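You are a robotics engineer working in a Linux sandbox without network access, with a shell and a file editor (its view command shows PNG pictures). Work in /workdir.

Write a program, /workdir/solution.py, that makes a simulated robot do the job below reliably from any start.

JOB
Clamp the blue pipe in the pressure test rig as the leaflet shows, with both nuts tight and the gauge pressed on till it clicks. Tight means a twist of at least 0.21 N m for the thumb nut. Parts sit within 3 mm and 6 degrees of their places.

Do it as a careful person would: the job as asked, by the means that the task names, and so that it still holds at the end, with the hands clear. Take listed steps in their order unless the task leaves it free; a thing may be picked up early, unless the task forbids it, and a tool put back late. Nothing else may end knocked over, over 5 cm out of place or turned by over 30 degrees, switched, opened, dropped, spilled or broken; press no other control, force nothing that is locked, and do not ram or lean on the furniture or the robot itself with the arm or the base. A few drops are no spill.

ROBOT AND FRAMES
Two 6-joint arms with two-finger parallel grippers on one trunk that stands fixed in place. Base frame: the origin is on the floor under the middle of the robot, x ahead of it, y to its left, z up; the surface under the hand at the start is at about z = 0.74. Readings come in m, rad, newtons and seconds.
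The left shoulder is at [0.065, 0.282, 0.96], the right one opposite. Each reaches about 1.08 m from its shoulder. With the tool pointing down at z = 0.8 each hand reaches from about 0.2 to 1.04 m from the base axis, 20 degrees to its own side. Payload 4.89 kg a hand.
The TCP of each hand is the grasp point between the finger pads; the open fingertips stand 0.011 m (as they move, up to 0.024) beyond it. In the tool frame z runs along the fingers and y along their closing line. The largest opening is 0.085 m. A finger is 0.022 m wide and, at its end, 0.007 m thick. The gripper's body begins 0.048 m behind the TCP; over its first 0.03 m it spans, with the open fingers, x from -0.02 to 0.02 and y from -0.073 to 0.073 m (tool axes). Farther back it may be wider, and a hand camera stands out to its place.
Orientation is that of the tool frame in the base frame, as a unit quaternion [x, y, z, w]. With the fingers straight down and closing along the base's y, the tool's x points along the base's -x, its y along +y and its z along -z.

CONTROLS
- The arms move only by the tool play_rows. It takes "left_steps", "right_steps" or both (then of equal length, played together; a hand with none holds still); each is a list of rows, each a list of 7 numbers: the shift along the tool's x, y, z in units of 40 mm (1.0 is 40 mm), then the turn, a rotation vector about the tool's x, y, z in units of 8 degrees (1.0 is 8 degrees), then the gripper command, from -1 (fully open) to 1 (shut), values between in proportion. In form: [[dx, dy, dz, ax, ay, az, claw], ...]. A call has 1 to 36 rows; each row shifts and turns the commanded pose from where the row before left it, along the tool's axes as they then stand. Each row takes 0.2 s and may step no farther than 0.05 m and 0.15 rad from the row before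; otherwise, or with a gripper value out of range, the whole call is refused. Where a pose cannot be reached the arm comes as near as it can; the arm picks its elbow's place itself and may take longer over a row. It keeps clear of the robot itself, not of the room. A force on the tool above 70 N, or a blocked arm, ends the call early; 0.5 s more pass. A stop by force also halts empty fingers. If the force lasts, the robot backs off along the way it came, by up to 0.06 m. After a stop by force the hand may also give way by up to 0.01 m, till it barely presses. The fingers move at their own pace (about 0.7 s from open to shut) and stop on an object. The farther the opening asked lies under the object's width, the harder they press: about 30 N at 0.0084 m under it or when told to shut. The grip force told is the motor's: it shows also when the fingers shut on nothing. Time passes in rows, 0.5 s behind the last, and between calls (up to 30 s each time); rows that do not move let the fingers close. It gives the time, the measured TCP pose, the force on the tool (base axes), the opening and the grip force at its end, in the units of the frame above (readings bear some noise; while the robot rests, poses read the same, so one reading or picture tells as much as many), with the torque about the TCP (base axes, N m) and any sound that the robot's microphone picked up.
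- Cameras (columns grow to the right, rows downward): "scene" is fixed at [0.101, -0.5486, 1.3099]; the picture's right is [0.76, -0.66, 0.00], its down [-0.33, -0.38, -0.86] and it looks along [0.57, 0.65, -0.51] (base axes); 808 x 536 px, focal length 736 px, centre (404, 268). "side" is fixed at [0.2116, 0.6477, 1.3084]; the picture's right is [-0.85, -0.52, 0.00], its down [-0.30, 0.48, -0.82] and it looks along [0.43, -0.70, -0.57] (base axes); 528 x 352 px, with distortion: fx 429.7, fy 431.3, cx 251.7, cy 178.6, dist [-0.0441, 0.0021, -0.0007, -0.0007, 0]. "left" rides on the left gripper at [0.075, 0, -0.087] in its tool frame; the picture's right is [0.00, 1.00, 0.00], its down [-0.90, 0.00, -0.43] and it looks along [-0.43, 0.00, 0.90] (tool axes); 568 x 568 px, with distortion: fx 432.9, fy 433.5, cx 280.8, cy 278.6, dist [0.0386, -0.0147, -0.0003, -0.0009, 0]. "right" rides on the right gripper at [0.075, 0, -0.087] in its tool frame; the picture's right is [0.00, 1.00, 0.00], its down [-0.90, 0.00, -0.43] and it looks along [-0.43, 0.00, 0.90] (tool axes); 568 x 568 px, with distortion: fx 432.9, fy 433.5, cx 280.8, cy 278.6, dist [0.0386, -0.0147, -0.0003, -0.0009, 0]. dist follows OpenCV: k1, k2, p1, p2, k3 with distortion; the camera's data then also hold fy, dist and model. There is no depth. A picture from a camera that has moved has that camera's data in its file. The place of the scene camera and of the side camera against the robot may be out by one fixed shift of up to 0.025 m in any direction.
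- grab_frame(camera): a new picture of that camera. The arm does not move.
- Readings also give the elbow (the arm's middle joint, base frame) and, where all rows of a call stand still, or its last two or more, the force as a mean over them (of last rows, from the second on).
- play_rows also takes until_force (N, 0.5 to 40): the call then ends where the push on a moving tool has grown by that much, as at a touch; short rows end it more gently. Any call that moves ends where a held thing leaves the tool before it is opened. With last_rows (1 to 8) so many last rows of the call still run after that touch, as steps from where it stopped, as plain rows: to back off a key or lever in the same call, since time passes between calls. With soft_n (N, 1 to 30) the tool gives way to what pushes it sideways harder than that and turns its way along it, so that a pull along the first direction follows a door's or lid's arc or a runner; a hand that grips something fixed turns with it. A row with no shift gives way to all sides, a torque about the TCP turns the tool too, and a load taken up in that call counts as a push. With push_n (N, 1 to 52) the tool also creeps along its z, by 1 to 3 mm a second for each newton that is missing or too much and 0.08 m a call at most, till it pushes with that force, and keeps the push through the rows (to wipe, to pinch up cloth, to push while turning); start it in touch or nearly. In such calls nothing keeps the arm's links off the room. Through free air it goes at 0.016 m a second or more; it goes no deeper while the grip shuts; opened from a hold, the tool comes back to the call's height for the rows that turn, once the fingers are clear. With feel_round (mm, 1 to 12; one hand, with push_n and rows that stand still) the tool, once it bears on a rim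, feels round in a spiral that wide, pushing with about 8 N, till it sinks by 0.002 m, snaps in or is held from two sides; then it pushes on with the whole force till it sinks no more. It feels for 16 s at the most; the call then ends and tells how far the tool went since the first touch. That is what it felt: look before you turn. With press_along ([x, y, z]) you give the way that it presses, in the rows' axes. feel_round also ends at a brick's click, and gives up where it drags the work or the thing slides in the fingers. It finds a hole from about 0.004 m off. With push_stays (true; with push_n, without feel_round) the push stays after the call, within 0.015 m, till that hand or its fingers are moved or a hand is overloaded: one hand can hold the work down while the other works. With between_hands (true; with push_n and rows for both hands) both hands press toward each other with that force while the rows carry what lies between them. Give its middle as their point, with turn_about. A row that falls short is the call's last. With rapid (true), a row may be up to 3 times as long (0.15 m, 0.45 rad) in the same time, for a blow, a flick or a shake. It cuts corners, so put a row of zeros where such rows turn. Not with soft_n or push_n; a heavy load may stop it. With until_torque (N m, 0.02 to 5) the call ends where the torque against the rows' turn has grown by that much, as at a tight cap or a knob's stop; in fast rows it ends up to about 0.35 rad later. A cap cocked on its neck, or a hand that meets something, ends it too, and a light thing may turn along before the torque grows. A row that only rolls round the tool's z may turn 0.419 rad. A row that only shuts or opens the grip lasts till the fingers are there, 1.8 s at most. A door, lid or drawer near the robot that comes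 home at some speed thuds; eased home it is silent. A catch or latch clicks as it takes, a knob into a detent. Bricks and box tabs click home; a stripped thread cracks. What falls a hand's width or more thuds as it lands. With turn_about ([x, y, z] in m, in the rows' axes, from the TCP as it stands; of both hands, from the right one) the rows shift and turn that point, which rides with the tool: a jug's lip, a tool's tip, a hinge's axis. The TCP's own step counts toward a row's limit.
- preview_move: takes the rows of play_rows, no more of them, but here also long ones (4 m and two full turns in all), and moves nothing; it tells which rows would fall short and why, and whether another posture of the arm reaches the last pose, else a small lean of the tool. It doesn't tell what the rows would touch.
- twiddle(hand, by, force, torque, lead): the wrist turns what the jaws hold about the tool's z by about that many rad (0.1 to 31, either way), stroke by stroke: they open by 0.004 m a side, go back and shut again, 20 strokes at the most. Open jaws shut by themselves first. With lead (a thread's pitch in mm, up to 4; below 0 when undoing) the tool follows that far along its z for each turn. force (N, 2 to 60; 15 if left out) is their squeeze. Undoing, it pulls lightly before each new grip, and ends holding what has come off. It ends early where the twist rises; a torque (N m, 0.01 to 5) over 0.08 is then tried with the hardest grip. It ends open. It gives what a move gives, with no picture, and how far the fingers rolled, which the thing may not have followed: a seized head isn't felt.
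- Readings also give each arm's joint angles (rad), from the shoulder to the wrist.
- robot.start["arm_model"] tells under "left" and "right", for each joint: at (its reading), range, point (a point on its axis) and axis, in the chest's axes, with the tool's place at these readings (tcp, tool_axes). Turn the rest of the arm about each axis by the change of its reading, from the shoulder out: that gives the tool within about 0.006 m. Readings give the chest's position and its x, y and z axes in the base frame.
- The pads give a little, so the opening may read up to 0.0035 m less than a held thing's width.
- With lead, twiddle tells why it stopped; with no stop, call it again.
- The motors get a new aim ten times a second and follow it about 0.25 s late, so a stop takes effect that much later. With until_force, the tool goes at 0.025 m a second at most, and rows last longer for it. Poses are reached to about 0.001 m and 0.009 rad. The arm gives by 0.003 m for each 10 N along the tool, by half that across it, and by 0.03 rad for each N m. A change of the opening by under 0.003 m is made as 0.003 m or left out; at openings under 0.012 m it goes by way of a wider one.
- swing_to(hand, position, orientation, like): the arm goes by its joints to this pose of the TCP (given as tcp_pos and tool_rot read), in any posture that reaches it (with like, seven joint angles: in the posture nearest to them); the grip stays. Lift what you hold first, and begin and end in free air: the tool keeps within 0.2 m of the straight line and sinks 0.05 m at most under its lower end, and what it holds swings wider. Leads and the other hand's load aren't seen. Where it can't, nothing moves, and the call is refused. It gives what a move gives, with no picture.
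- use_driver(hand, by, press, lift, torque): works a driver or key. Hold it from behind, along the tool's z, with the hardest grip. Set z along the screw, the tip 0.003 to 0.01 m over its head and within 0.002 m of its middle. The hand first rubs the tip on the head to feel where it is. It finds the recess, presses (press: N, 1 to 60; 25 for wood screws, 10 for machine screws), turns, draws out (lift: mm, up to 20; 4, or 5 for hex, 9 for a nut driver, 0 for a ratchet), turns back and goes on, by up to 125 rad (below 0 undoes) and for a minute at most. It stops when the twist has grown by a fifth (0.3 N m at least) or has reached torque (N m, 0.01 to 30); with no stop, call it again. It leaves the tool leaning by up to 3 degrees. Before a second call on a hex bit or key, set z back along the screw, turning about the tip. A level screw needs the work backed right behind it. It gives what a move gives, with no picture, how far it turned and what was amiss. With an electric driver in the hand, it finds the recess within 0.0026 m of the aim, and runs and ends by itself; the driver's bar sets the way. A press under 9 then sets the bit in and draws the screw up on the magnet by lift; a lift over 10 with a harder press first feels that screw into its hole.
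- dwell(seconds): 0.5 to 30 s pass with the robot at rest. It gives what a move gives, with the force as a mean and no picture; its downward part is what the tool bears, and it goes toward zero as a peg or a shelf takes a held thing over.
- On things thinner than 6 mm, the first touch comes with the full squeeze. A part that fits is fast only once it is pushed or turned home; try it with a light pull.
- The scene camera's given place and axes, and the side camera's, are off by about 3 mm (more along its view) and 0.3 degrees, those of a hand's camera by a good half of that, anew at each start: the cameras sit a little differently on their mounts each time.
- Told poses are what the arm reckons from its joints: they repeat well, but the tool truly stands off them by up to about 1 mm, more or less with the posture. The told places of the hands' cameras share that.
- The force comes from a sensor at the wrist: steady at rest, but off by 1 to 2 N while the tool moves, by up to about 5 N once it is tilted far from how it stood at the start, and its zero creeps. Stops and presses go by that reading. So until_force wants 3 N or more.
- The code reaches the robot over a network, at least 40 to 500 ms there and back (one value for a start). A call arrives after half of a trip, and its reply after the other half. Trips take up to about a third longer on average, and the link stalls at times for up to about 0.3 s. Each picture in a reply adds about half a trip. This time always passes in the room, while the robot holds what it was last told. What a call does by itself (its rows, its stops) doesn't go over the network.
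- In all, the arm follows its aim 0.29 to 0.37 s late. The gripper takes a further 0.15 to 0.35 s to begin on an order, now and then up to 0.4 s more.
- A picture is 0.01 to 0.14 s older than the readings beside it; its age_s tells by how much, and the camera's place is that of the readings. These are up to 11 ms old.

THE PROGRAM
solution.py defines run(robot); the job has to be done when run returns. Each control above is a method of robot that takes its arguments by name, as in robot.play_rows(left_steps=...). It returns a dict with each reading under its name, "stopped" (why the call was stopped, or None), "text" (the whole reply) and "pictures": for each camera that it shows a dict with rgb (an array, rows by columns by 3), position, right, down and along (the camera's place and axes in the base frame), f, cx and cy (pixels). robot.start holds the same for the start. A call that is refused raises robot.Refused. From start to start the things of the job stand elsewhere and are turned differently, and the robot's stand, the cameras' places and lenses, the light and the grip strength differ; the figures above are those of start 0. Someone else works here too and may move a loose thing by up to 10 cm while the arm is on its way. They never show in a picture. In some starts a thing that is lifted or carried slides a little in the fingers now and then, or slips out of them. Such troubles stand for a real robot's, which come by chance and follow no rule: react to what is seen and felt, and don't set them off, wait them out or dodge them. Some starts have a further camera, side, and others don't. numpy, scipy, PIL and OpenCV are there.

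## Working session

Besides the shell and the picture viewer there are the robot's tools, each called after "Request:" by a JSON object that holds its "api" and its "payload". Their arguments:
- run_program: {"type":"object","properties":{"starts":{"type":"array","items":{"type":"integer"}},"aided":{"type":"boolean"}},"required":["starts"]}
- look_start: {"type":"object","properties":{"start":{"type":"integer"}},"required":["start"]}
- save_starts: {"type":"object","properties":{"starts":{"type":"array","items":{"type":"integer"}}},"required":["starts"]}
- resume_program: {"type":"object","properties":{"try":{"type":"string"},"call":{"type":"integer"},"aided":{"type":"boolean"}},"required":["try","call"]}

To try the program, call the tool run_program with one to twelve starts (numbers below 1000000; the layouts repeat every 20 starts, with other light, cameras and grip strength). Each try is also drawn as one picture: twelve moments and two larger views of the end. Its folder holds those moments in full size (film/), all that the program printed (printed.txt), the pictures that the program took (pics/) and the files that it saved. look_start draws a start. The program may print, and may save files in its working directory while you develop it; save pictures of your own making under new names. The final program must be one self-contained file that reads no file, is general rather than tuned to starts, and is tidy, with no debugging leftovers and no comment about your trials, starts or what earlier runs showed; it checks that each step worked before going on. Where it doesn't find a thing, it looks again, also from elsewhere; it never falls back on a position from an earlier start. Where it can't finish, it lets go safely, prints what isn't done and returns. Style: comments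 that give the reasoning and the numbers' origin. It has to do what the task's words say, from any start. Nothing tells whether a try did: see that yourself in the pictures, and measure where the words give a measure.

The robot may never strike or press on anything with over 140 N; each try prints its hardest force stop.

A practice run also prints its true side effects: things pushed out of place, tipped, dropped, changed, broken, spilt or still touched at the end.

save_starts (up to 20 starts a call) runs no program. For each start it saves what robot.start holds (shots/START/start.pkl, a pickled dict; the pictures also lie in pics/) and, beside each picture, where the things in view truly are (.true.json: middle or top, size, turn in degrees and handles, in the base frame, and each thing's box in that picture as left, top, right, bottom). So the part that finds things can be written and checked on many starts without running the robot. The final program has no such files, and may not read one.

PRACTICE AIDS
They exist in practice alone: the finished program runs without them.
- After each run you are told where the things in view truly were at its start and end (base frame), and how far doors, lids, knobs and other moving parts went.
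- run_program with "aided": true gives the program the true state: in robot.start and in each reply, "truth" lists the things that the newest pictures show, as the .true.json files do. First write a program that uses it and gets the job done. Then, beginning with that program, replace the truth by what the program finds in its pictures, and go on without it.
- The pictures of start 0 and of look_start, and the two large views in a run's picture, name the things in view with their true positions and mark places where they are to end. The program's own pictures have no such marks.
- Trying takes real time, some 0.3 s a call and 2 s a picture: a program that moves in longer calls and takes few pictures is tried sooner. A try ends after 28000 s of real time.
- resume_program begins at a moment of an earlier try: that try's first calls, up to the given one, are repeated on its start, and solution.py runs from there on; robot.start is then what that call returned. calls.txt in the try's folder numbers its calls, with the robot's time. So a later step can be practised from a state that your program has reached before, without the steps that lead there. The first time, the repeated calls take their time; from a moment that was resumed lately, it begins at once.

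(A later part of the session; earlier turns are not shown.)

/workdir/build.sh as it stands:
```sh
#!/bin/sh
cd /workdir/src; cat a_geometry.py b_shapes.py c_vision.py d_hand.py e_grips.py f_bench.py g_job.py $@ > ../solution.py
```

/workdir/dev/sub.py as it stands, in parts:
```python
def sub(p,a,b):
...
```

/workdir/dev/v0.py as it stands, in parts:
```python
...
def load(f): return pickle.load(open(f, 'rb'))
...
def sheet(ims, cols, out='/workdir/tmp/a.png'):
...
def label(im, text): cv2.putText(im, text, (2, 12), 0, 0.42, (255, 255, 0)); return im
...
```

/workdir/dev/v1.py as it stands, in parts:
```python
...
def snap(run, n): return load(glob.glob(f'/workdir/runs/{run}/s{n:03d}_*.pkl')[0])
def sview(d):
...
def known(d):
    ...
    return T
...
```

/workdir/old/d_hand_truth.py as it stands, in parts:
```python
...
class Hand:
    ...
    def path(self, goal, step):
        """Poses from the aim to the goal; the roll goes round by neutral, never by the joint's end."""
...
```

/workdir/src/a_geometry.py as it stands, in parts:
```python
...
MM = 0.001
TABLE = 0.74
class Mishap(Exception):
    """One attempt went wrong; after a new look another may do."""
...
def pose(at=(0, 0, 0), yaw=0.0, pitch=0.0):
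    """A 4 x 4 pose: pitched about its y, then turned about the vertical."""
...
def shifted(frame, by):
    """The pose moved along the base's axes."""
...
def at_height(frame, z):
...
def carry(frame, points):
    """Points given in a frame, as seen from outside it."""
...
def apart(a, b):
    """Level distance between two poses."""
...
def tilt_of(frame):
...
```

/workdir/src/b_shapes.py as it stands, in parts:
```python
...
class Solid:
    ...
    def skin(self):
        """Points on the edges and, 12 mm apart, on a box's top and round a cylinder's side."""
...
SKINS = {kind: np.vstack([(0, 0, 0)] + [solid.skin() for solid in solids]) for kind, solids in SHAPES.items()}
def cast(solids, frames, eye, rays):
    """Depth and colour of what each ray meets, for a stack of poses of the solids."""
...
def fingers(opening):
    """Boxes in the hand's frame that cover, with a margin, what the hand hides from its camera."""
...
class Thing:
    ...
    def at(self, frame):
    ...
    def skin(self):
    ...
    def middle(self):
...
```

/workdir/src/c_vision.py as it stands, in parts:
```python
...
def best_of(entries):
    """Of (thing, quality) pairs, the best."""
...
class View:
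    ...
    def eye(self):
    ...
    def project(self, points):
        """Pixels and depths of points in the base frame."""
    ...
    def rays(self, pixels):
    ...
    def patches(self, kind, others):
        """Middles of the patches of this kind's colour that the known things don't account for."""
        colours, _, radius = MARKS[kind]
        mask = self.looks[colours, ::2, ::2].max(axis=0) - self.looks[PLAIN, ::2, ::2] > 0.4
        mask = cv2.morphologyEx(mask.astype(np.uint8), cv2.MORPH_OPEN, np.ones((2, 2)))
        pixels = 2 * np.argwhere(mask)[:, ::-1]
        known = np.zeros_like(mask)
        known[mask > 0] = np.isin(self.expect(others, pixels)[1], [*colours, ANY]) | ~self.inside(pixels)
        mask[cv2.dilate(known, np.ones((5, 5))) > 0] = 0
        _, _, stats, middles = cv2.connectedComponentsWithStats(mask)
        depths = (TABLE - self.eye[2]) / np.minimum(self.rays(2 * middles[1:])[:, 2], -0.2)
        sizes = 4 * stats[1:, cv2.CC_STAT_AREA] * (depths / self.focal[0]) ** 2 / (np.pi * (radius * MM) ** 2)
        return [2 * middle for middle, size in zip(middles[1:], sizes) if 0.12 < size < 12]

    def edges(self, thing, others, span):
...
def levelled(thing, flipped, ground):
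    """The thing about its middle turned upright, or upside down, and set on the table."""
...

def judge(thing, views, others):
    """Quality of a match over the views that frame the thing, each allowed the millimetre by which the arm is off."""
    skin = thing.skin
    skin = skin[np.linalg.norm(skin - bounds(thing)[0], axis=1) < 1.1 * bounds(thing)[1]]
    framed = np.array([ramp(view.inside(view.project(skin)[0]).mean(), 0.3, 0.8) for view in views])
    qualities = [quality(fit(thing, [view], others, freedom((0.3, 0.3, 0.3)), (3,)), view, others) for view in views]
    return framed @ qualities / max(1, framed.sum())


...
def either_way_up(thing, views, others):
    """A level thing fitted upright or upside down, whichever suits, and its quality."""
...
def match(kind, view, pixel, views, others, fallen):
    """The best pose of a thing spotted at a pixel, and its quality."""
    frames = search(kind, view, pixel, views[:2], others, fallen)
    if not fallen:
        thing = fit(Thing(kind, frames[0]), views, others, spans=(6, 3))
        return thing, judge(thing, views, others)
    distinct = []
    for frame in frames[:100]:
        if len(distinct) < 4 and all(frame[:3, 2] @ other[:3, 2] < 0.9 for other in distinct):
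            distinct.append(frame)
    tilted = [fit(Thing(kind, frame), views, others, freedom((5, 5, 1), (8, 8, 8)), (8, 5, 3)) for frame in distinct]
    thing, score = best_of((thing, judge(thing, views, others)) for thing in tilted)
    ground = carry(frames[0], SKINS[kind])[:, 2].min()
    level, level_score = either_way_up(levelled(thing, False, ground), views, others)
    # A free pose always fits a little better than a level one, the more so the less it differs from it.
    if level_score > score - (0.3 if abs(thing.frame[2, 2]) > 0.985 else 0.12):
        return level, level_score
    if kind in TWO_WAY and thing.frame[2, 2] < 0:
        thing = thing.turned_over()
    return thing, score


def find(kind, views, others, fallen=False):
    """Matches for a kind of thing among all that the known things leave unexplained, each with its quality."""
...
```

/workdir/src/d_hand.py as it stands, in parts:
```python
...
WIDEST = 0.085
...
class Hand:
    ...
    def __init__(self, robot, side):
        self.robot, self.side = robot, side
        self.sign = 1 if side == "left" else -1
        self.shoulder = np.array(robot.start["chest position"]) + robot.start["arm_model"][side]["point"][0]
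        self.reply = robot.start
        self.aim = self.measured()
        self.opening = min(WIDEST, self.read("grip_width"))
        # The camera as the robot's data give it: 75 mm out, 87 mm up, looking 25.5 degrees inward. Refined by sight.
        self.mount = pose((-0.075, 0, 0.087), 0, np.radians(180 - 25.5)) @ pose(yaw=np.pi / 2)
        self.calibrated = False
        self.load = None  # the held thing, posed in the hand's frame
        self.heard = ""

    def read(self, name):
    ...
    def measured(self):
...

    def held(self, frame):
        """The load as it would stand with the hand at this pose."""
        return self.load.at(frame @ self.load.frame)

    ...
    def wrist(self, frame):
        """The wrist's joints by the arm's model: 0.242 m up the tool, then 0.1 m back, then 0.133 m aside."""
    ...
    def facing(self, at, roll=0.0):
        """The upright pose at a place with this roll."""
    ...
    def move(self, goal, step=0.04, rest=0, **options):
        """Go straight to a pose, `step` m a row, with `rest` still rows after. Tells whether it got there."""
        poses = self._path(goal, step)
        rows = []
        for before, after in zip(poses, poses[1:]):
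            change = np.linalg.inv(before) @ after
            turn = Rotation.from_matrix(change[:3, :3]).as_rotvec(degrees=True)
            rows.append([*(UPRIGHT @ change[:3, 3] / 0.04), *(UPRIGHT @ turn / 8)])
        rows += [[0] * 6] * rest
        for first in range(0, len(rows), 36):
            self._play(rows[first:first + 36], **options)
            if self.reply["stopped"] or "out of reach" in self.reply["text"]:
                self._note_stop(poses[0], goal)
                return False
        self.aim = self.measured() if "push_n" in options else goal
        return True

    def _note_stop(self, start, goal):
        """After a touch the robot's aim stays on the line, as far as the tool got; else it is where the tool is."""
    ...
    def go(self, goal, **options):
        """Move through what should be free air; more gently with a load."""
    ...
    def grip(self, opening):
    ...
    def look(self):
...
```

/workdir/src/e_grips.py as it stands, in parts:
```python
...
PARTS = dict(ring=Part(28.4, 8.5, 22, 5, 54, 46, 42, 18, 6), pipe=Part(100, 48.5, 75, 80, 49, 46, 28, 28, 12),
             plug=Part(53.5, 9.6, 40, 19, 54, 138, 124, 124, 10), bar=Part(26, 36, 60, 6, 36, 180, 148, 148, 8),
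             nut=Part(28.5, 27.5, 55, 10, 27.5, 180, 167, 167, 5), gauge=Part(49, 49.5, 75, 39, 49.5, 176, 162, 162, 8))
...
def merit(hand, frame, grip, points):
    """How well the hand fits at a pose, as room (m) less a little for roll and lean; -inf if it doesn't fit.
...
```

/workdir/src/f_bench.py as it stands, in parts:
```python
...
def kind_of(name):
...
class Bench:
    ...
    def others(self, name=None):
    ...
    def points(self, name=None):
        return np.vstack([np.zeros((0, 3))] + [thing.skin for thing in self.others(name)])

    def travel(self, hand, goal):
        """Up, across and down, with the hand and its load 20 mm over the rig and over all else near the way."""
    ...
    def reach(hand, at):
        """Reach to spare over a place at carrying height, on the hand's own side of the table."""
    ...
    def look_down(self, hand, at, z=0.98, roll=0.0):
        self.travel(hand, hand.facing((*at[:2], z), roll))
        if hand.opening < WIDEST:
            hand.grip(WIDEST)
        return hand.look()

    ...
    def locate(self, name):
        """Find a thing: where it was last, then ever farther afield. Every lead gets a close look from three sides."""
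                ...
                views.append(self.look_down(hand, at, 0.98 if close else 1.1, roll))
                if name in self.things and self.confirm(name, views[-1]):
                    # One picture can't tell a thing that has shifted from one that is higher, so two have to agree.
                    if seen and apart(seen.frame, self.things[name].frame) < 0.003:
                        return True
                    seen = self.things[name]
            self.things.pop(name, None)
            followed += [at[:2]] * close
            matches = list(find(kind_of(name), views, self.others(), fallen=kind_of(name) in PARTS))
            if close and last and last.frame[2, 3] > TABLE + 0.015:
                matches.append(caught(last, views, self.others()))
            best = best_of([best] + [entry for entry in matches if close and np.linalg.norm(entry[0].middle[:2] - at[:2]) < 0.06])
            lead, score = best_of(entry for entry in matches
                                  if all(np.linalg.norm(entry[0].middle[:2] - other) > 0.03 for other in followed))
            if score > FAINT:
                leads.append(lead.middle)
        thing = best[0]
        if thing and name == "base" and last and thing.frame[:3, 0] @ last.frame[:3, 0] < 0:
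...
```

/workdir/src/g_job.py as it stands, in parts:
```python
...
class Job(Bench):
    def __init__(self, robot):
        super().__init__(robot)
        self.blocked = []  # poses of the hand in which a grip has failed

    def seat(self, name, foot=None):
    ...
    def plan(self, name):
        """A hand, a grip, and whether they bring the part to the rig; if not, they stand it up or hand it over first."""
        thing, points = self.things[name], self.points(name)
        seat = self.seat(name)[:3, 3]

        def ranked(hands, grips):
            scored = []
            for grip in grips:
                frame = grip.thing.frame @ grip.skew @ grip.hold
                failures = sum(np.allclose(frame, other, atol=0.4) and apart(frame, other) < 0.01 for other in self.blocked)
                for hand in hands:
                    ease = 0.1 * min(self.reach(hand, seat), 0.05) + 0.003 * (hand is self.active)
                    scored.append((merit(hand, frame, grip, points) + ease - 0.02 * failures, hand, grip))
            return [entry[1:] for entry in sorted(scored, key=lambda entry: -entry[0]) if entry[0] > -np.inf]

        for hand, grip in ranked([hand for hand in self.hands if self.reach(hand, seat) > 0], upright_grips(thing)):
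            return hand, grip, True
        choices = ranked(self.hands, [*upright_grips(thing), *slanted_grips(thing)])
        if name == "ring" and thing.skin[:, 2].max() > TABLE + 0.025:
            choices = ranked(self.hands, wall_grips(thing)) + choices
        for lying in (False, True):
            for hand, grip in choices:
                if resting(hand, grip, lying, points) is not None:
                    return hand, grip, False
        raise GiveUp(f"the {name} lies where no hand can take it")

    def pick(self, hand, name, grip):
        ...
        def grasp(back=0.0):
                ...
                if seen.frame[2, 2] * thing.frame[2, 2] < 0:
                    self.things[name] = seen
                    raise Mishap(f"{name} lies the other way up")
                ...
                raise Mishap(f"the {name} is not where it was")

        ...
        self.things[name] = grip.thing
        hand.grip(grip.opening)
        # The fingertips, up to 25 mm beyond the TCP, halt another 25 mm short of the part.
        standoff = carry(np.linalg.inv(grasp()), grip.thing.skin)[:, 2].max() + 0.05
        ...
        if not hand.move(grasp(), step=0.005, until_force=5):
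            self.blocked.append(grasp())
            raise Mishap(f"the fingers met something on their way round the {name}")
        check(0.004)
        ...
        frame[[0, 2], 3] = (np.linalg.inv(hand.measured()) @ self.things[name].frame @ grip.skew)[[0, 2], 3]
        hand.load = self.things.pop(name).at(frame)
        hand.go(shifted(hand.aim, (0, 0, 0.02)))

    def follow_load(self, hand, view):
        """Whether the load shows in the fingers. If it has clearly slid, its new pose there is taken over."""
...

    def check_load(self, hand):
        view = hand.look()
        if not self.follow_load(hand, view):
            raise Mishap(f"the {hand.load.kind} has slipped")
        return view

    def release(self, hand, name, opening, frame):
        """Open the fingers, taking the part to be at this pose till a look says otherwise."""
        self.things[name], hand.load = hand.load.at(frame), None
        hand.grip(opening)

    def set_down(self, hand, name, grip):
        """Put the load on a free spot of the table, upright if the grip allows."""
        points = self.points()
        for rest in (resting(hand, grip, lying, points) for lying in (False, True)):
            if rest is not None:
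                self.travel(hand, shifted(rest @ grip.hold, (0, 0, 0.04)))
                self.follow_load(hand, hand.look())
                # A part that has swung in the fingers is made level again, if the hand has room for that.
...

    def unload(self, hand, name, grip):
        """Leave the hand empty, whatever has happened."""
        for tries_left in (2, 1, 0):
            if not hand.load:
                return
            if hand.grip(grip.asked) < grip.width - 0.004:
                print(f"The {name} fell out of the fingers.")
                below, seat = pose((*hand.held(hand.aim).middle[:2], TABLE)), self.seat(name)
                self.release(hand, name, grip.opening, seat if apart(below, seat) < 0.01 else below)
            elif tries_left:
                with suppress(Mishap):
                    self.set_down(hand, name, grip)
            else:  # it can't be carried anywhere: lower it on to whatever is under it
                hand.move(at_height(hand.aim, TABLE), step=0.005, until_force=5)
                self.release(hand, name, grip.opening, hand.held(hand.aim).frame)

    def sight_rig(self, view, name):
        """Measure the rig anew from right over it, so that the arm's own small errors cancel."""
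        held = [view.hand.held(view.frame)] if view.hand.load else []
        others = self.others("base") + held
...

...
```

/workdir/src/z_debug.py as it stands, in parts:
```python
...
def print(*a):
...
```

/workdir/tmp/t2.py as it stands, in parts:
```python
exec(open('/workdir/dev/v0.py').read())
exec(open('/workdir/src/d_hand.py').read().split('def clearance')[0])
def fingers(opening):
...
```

```bash
cd /workdir && cat dev/sub.py && python3 - <<'E'
import sys; sys.path.insert(0,'dev')
from sub import sub
sub('src/c_vision.py','''        depths = (TABLE - self.eye[2]) / np.minimum(self.rays(2 * middles[1:])[:, 2], -0.2)
        sizes = 4 * stats[1:, cv2.CC_STAT_AREA] * (depths / self.focal[0]) ** 2 / (np.pi * (radius * MM) ** 2)
        return [2 * middle for middle, size in zip(middles[1:], sizes) if 0.12 < size < 12]
''','''        cells = 2 * (TABLE - self.eye[2]) / np.minimum(self.rays(2 * middles)[:, 2], -0.2) / self.focal[0]  # m on the table
        areas = stats[:, cv2.CC_STAT_AREA] * cells ** 2 / (np.pi * (radius * MM) ** 2)
        lengths = np.hypot(stats[:, cv2.CC_STAT_WIDTH], stats[:, cv2.CC_STAT_HEIGHT]) * cells / np.ptp(SKINS[kind], axis=0).max()
        # Most of a patch may be hidden, and a high one looks bigger; but a long stripe is a gap or an edge of the room.
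        return 2 * middles[1:][((0.12 < areas) & (areas < 12) & (lengths < 2.5))[1:]]
''')
sub('src/c_vision.py','''    ground = carry(frames[0], SKINS[kind])[:, 2].min()
    level, level_score = either_way_up(levelled(thing, False, ground), views, others)
''','''    grounds = {round(ground, 3) for ground in (carry(frames[0], SKINS[kind])[:, 2].min(), ground_under(thing, others))}
    level, level_score = best_of(either_way_up(levelled(thing, False, ground), views, others) for ground in grounds)
''')
sub('src/c_vision.py','''def judge(thing, views, others):''','''def ground_under(thing, others):
    """Height of the table or of the known thing that lies under this one's middle."""
    drops = [cast(other.solids, other.frame[None], thing.middle, np.array([[0, 0.01, -1]]))[0].item() for other in others]
    return max([TABLE] + [thing.middle[2] - drop for drop in drops if drop > 0])


def judge(thing, views, others):''')
E
cat > /tmp/t.py <<'E'
exec(open('/workdir/dev/v1.py').read())
for run in ('033_start9','033_start8'):
  for f in sorted(glob.glob(f'/workdir/runs/{run}/s*look_down-locate.pkl'))[:60]:
    d=load(f); v=sview(d); T=known(d); T.pop('ring',None)
    t,q=best_of(find('ring',[v],list(T.values()),True))
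    if q>.2: print(run,d['n'],round(q,2),t.middle,round(np.degrees(tilt_of(t.frame))))
  L=T['leaflet'].skin[:,0]; print(L.min(),L.max(),(L.min()+L.max())/2)
for ns in ((58,59,60),(61,62,63)):
    ds=[snap('033_start0',n) for n in ns]; T=known(ds[-1]); T.pop('pipe',None)
    t,q=best_of(find('pipe',[sview(d) for d in ds],list(T.values()),True)); print(q,t.frame[:3,3]*1000)
E
python3 /tmp/t.py
```

```text
def sub(p,a,b):
    p='/workdir/'+p; s=open(p).read(); assert s.count(a)==1,(p,a,s.count(a)); open(p,'w').write(s.replace(a,b))
033_start9 11 0.84 [0.52 0.07 0.74] 0
033_start9 12 0.82 [0.52 0.07 0.74] 0
033_start9 18 0.32 [ 0.5  -0.18  0.74] 0
033_start9 20 0.63 [ 0.5  -0.17  0.74] 0
033_start9 27 0.23 [ 1.02 -0.46  0.77] 63
033_start9 29 0.28 [0.62 0.6  0.77] 90
033_start9 38 0.74 [1.02 0.03 0.76] 52
033_start9 39 0.67 [1.02 0.08 0.76] 54
033_start9 40 0.42 [0.95 0.44 0.77] 78
033_start9 41 0.43 [0.79 0.04 0.77] 64
033_start9 42 0.31 [ 0.74 -0.23  0.83] 90
033_start9 44 0.22 [ 0.75 -0.25  0.83] 70
033_start9 46 0.37 [ 1.02 -0.46  0.77] 59
033_start9 50 0.52 [ 0.5  -0.18  0.74] 0
033_start9 52 0.31 [0.88 0.26 0.77] 57
033_start9 56 0.56 [ 1.01 -0.01  0.77] 60
033_start9 58 0.22 [0.95 0.3  0.77] 89
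033_start9 59 0.28 [ 0.76 -0.23  0.82] 21
033_start9 61 0.47 [1.01 0.03 0.77] 61
033_start9 66 0.35 [0.95 0.39 0.77] 77
033_start9 69 0.27 [ 0.75 -0.23  0.83] 62
033_start9 71 0.45 [1.01 0.03 0.77] 60
033_start9 73 0.2 [0.95 0.31 0.77] 69
033_start9 76 0.33 [1.01 0.16 0.77] 60
0.7071100488114841 0.9156774451323767 0.8113937469719303
033_start8 11 0.4 [ 0.98 -0.11  0.76] 40
033_start8 13 0.54 [0.18 0.23 0.77] 48
033_start8 18 0.89 [0.63 0.26 0.74] 0
033_start8 19 0.77 [0.63 0.26 0.74] 0
033_start8 32 0.4 [ 0.82 -0.03  0.83] 73
033_start8 33 0.24 [0.7  0.09 0.74] 0
033_start8 34 0.52 [0.62 0.09 0.79] 87
033_start8 35 0.52 [0.63 0.41 0.77] 87
033_start8 36 0.53 [0.32 0.02 0.77] 87
033_start8 37 0.52 [ 0.39 -0.23  0.77] 86
033_start8 38 0.57 [0.58 0.05 0.77] 85
033_start8 58 0.29 [ 0.53 -0.65  0.77] 84
033_start8 69 0.31 [ 0.68 -0.65  0.77] 85
033_start8 72 0.28 [0.7  0.08 0.74] 0
033_start8 74 0.24 [ 0.21 -0.58  0.77] 77
033_start8 75 0.23 [ 0.38 -0.66  0.77] 86
033_start8 84 0.29 [ 0.7  -0.65  0.77] 85
033_start8 86 0.47 [ 0.99 -0.11  0.76] 40
0.7931240382464617 0.9637722828169795 0.8784481605317206
0.8912189653870257 [597.28  67.19 758.  ]
0.8361922667365369 [597.1   67.03 758.  ]
```

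```bash
cd /workdir && python3 - <<'E'
import sys; sys.path.insert(0,'dev')
from sub import sub
sub('src/c_vision.py','''        cells = 2 * (TABLE - self.eye[2]) / np.minimum(self.rays(2 * middles)[:, 2], -0.2) / self.focal[0]  # m on the table
        areas = stats[:, cv2.CC_STAT_AREA] * cells ** 2 / (np.pi * (radius * MM) ** 2)
        lengths = np.hypot(stats[:, cv2.CC_STAT_WIDTH], stats[:, cv2.CC_STAT_HEIGHT]) * cells / np.ptp(SKINS[kind], axis=0).max()
        # Most of a patch may be hidden, and a high one looks bigger; but a long stripe is a gap or an edge of the room.
        return 2 * middles[1:][((0.12 < areas) & (areas < 12) & (lengths < 2.5))[1:]]
''','''        depths = (TABLE - self.eye[2]) / np.minimum(self.rays(2 * middles[1:])[:, 2], -0.2)
        sizes = 4 * stats[1:, cv2.CC_STAT_AREA] * (depths / self.focal[0]) ** 2 / (np.pi * (radius * MM) ** 2)
        # Most of a patch may be hidden, and one that is high up looks far bigger than it is.
        return [2 * middle for middle, size in zip(middles[1:], sizes) if 0.12 < size < 12]
''')
sub('src/c_vision.py','''    # A free pose always fits a little better than a level one, the more so the less it differs from it.
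''','''    # Any dark streak looks like a ring seen edge on; but a ring that is neither flat nor on its rim leans on something.
    if kind == "ring" and abs(thing.frame[2, 2]) > 0.15 and cKDTree(skin_of(others)).query(thing.skin)[0].min() > 0.012:
        return level, level_score
    # A free pose always fits a little better than a level one, the more so the less it differs from it.
''')
open('src/b_shapes.py','a').write('''
def skin_of(things):
    return np.vstack([np.zeros((0, 3))] + [thing.skin for thing in things])

''')
sub('src/f_bench.py','''        return np.vstack([np.zeros((0, 3))] + [thing.skin for thing in self.others(name)])
''','''        return skin_of(self.others(name))

    @property
    def back(self):
        """How far out a hand may go. The leaflet's stand ends at the wall, 0.16 m or more behind the middle of its face,
        and the camera sticks out from the hand by 0.1 m."""
        if "leaflet" not in self.things:
            return np.inf
        depths = self.things["leaflet"].skin[:, 0]
        return (depths.min() + depths.max()) / 2 + 0.045
''')
sub('src/f_bench.py','''        self.travel(hand, hand.facing((*at[:2], z), roll))
''','''        self.travel(hand, hand.facing((min(at[0], self.back), at[1], z), roll))
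''')
sub('src/f_bench.py','''            matches = list(find(kind_of(name), views, self.others(), fallen=kind_of(name) in PARTS))
''','''            matches = [entry for entry in find(kind_of(name), views, self.others(), fallen=kind_of(name) in PARTS)
                       if entry[0].middle[0] < self.back + 0.04]
''')
sub('src/g_job.py','''        self.blocked = []  # poses of the hand in which a grip has failed
''','''        self.tried = []  # poses of the hand in which it has gone for a part; a second go takes another, if there is one
''')
sub('src/g_job.py','''        thing, points = self.things[name], self.points(name)
        seat = self.seat(name)[:3, 3]
''','''        thing, points = self.things[name], self.points(name)
        seat, back = self.seat(name)[:3, 3], self.back
''')
sub('src/g_job.py','''                failures = sum(np.allclose(frame, other, atol=0.4) and apart(frame, other) < 0.01 for other in self.blocked)
                for hand in hands:
                    ease = 0.1 * min(self.reach(hand, seat), 0.05) + 0.003 * (hand is self.active)
                    scored.append((merit(hand, frame, grip, points) + ease - 0.02 * failures, hand, grip))
''','''                goes = sum(np.allclose(frame, other, atol=0.4) and apart(frame, other) < 0.01 for other in self.tried)
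                for hand in hands:
                    if max(frame[0, 3], hand.wrist(frame)[0, 0]) < back:
                        ease = 0.1 * min(self.reach(hand, seat), 0.05) + 0.003 * (hand is self.active)
                        scored.append((merit(hand, frame, grip, points) + ease - 0.02 * goes, hand, grip))
''')
sub('src/g_job.py','''        hand.grip(grip.opening)
        # The fingertips, up''','''        self.tried.append(grasp())
        hand.grip(grip.opening)
        # The fingertips, up''')
sub('src/g_job.py','''            self.blocked.append(grasp())
            raise Mishap(f"the fingers met''','''            raise Mishap(f"the fingers met''')
sub('src/g_job.py','''            self.blocked.append(grasp())
            hand.grip(grip.opening)''','''            hand.grip(grip.opening)''')
sub('src/g_job.py','''    def check_load(self, hand):
        view = hand.look()
        if not self.follow_load(hand, view):
''','''    def check_load(self, hand, grip):
        view = hand.look()
        if hand.read("grip_width") < grip.width - 0.004 or not self.follow_load(hand, view):
''')
sub('src/g_job.py','''        """Open the fingers, taking the part to be at this pose till a look says otherwise."""
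        self.things[name], hand.load = hand.load.at(frame), None
        hand.grip(opening)
''','''        """Open the fingers, taking the part to be at this pose till a look says otherwise."""
        load, hand.load = hand.load, None
        self.things[name] = load.at(frame)
        hand.grip(opening)
        if name == "ring":  # rubber can cling to a finger and come up with it
            hand.go(shifted(hand.aim, (0, 0, 0.03)), step=0.01)
            if hand.grip(0) > 0.004:
                del self.things[name]
                hand.load = load
''')
sub('src/g_job.py','''                self.release(hand, name, grip.opening, seat if apart(below, seat) < 0.01 else below)
''','''                self.things[name], hand.load = hand.load.at(seat if apart(below, seat) < 0.01 else below), None
''')
sub('src/g_job.py','''                load = hand.load
                self.release(hand, name, opening, self.seat(name) @ pose(yaw=turn))
                if name != "ring":
                    return
                hand.go(shifted(hand.aim, (0, 0, 0.03)), step=0.01)
                if hand.grip(0) < 0.004:
                    return
                del self.things[name]  # it has come up with the finger
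                hand.load = load
''','''                self.check_grip(hand, grip)
                self.release(hand, name, opening, self.seat(name) @ pose(yaw=turn))
            if not hand.load:
                return
''')
E
grep -n "check_load\|grip.width - " src/g_job.py
```

```text
95:    def check_load(self, hand, grip):
97:        if hand.read("grip_width") < grip.width - 0.004 or not self.follow_load(hand, view):
131:            if hand.grip(grip.asked) < grip.width - 0.004:
191:            self.sight_rig(self.check_load(hand), name)
195:            self.check_load(hand)
199:                self.check_load(hand)
```

```bash
cd /workdir && python3 - <<'E'
import sys; sys.path.insert(0,'dev')
from sub import sub
sub('src/g_job.py','''    def check_load(self, hand, grip):
        view = hand.look()
        if hand.read("grip_width") < grip.width - 0.004 or not self.follow_load(hand, view):
''','''    def check_load(self, hand):
        view = hand.look()
        if not self.follow_load(hand, view):
''')
sub('src/g_job.py','''                self.check_grip(hand, grip)
''','')
sub('src/g_job.py','''        hand.load = self.things.pop(name).at(frame)
''','''        hand.load, hand.load_width = self.things.pop(name).at(frame), grip.width
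''')
s=open('src/g_job.py').read()
a=s.index('    def unload('); b=s.index('    def sight_rig(')
s=s[:a]+'''    def unload(self, hand, name, grip):
        """Leave the hand empty, whatever has happened."""
        for attempt in range(4):
            if not hand.load:
                return
            with suppress(Mishap):
                hand.grip(grip.asked)
                if not hand.holds():
                    print(f"The {name} fell out of the fingers.")
                    below, seat = pose((*hand.held(hand.aim).middle[:2], TABLE)), self.seat(name)
                    self.things[name], hand.load = hand.load.at(seat if apart(below, seat) < 0.01 else below), None
                elif attempt < 2:
                    self.set_down(hand, name, grip)
                else:  # it can't be carried anywhere: lower it on to whatever is under it
                    hand.move(at_height(hand.aim, TABLE), step=0.005, until_force=5)
                    self.release(hand, name, WIDEST, hand.held(hand.aim).frame)
        hand.load = None

'''+s[b:]
open('src/g_job.py','w').write(s)
sub('src/d_hand.py','''        self.load = None  # the held thing, posed in the hand's frame
''','''        self.load, self.load_width = None, 0.0  # the held thing, posed in the hand's frame
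''')
sub('src/d_hand.py','''    def held(self, frame):''','''    def holds(self):
        """Whether the load is still between the fingers; the pads give by up to 3.5 mm."""
        return self.read("grip_width") > self.load_width - 0.004

    def held(self, frame):''')
sub('src/d_hand.py','''                self._note_stop(poses[0], goal)
                return False
        self.aim = self.measured() if "push_n" in options else goal
        return True
''','''                arrived = False
                self._note_stop(poses[0], goal)
                break
        else:
            arrived = True
            self.aim = self.measured() if "push_n" in options else goal
        if self.load and not self.holds():
            raise Mishap(f"the {self.load.kind} has slipped")
        return arrived
''')
E
./build.sh; cat > /tmp/t.py <<'E'
exec(open('/workdir/dev/v1.py').read())
for run in ('033_start9','033_start8'):
  for f in sorted(glob.glob(f'/workdir/runs/{run}/s*look_down-locate.pkl'))[:60]:
    d=load(f); v=sview(d); T=known(d); T.pop('ring',None)
    t,q=best_of(find('ring',[v],list(T.values()),True))
    if q>.25: print(run,d['n'],round(q,2),t.middle,round(np.degrees(tilt_of(t.frame))))
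import json
for r in sorted(glob.glob('/workdir/runs/02[18]_start*')):
    fs=sorted(glob.glob(r+'/s0[0-2]*.pkl')); d=load(fs[-1]); T=known(d); tr={}
    for f in fs[:8]:
        for t in load(f)['truth']: tr[t['name']]=t['centre']
    if 'leaflet' not in T: print(r[-7:],'no leaflet',tr.get('leaflet')); continue
    L=T['leaflet'].skin[:,0]; wall=tr['gauge holder'][0]+.39; far=max(v[0] for k,v in tr.items() if k not in('leaflet','pellet jar','retain box','gauge holder'))
    m=(L.min()+L.max())/2
    print(r[-7:],'mid %.3f wall-mid %.3f  back-farthest part %.3f'%(m,wall-m,m+.045-far), 'wall-max %.3f'%(wall-L.max()))
E
python3 /tmp/t.py
```

```text
033_start9 11 0.84 [0.52 0.07 0.74] 0
033_start9 12 0.82 [0.52 0.07 0.74] 0
033_start9 18 0.32 [ 0.5  -0.18  0.74] 0
033_start9 20 0.63 [ 0.5  -0.17  0.74] 0
033_start9 29 0.28 [0.62 0.6  0.77] 90
033_start9 40 0.26 [1.03 0.07 0.77] 85
033_start9 42 0.31 [ 0.74 -0.23  0.83] 90
033_start9 48 0.34 [ 1.   -0.37  0.77] 82
033_start9 50 0.52 [ 0.5  -0.18  0.74] 0
033_start9 57 0.3 [0.95 0.4  0.77] 88
033_start9 59 0.28 [ 0.76 -0.23  0.82] 21
033_start9 77 0.26 [0.95 0.39 0.77] 82
033_start8 18 0.89 [0.63 0.26 0.74] 0
033_start8 19 0.77 [0.63 0.26 0.74] 0
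033_start8 32 0.4 [ 0.82 -0.03  0.83] 73
033_start8 34 0.52 [0.62 0.09 0.79] 87
033_start8 35 0.52 [0.63 0.41 0.77] 87
033_start8 36 0.53 [0.32 0.02 0.77] 87
033_start8 37 0.52 [ 0.39 -0.23  0.77] 86
033_start8 38 0.57 [0.58 0.05 0.77] 85
033_start8 45 0.29 [0.7  0.12 0.74] 0
033_start8 47 0.25 [0.7  0.11 0.74] 0
033_start8 58 0.29 [ 0.53 -0.65  0.77] 84
033_start8 69 0.31 [ 0.68 -0.65  0.77] 85
033_start8 72 0.28 [0.7  0.08 0.74] 0
033_start8 84 0.29 [ 0.7  -0.65  0.77] 85
start34 mid 0.799 wall-mid 0.201  back-farthest part 0.096 wall-max 0.092
start35 mid 0.877 wall-mid 0.173  back-farthest part 0.222 wall-max 0.082
start36 mid 0.915 wall-mid 0.185  back-farthest part 0.198 wall-max 0.098
start37 mid 0.871 wall-mid 0.179  back-farthest part 0.193 wall-max 0.091
start38 mid 0.867 wall-mid 0.183  back-farthest part 0.212 wall-max 0.101
start39 mid 0.927 wall-mid 0.173  back-farthest part 0.240 wall-max 0.078
start40 mid 0.894 wall-mid 0.156  back-farthest part 0.171 wall-max 0.075
start41 mid 1.065 wall-mid 0.185  back-farthest part 0.192 wall-max 0.104
start42 mid 0.812 wall-mid 0.188  back-farthest part 0.162 wall-max 0.095
start43 mid 0.855 wall-mid 0.195  back-farthest part 0.186 wall-max 0.103
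start44 mid 0.870 wall-mid 0.180  back-farthest part 0.151 wall-max 0.101
start45 mid 0.820 wall-mid 0.180  back-farthest part 0.153 wall-max 0.088
start46 mid 0.925 wall-mid 0.175  back-farthest part 0.198 wall-max 0.090
start47 mid 0.828 wall-mid 0.172  back-farthest part 0.259 wall-max 0.082
start48 mid 0.878 wall-mid 0.172  back-farthest part 0.180 wall-max 0.085
start49 mid 0.813 wall-mid 0.187  back-farthest part 0.148 wall-max 0.083
start50 mid 0.821 wall-mid 0.179  back-farthest part 0.269 wall-max 0.094
start51 mid 0.876 wall-mid 0.174  back-farthest part 0.179 wall-max 0.094
start52 mid 0.906 wall-mid 0.194  back-farthest part 0.190 wall-max 0.114
start53 mid 0.875 wall-mid 0.175  back-farthest part 0.184 wall-max 0.083
start54 mid 0.798 wall-mid 0.202  back-farthest part 0.095 wall-max 0.091
start55 mid 0.877 wall-mid 0.173  back-farthest part 0.222 wall-max 0.081
start56 mid 0.916 wall-mid 0.184  back-farthest part 0.199 wall-max 0.100
start57 mid 0.872 wall-mid 0.178  back-farthest part 0.194 wall-max 0.090
```

```bash
cd /workdir && cat > /tmp/t.py <<'E'
exec(open('/workdir/dev/v1.py').read())
ims=[]
for run,n in [('033_start9',20),('033_start9',50),('033_start8',32),('033_start8',45)]:
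    d=snap(run,n); v=sview(d); T=known(d); T.pop('ring',None)
    t,q=best_of(find('ring',[v],list(T.values()),True))
    im=d['pic']['rgb'].copy()
    for p in v.project(t.skin)[0]: cv2.circle(im,tuple(int(x) for x in p),1,(255,0,0),-1)
    ims.append(label(cv2.resize(im,(400,400)),f'{n} q{q:.2f}'))
sheet(ims,4)
E
python3 /tmp/t.py; cat > src/z_late.py <<'E'

KINDS = ('bar', 'nut', 'gauge')
E
sed -i 's/if _D\[.n.\] == min(at, 1) or (at and PARTS\[kind_of(_D\[.name.\])\].entry >= 170):/if True:/' src/z_drop.py; ./build.sh z_debug.py z_drop.py z_late.py; python -c "import solution"
```

```text
(no output)
```

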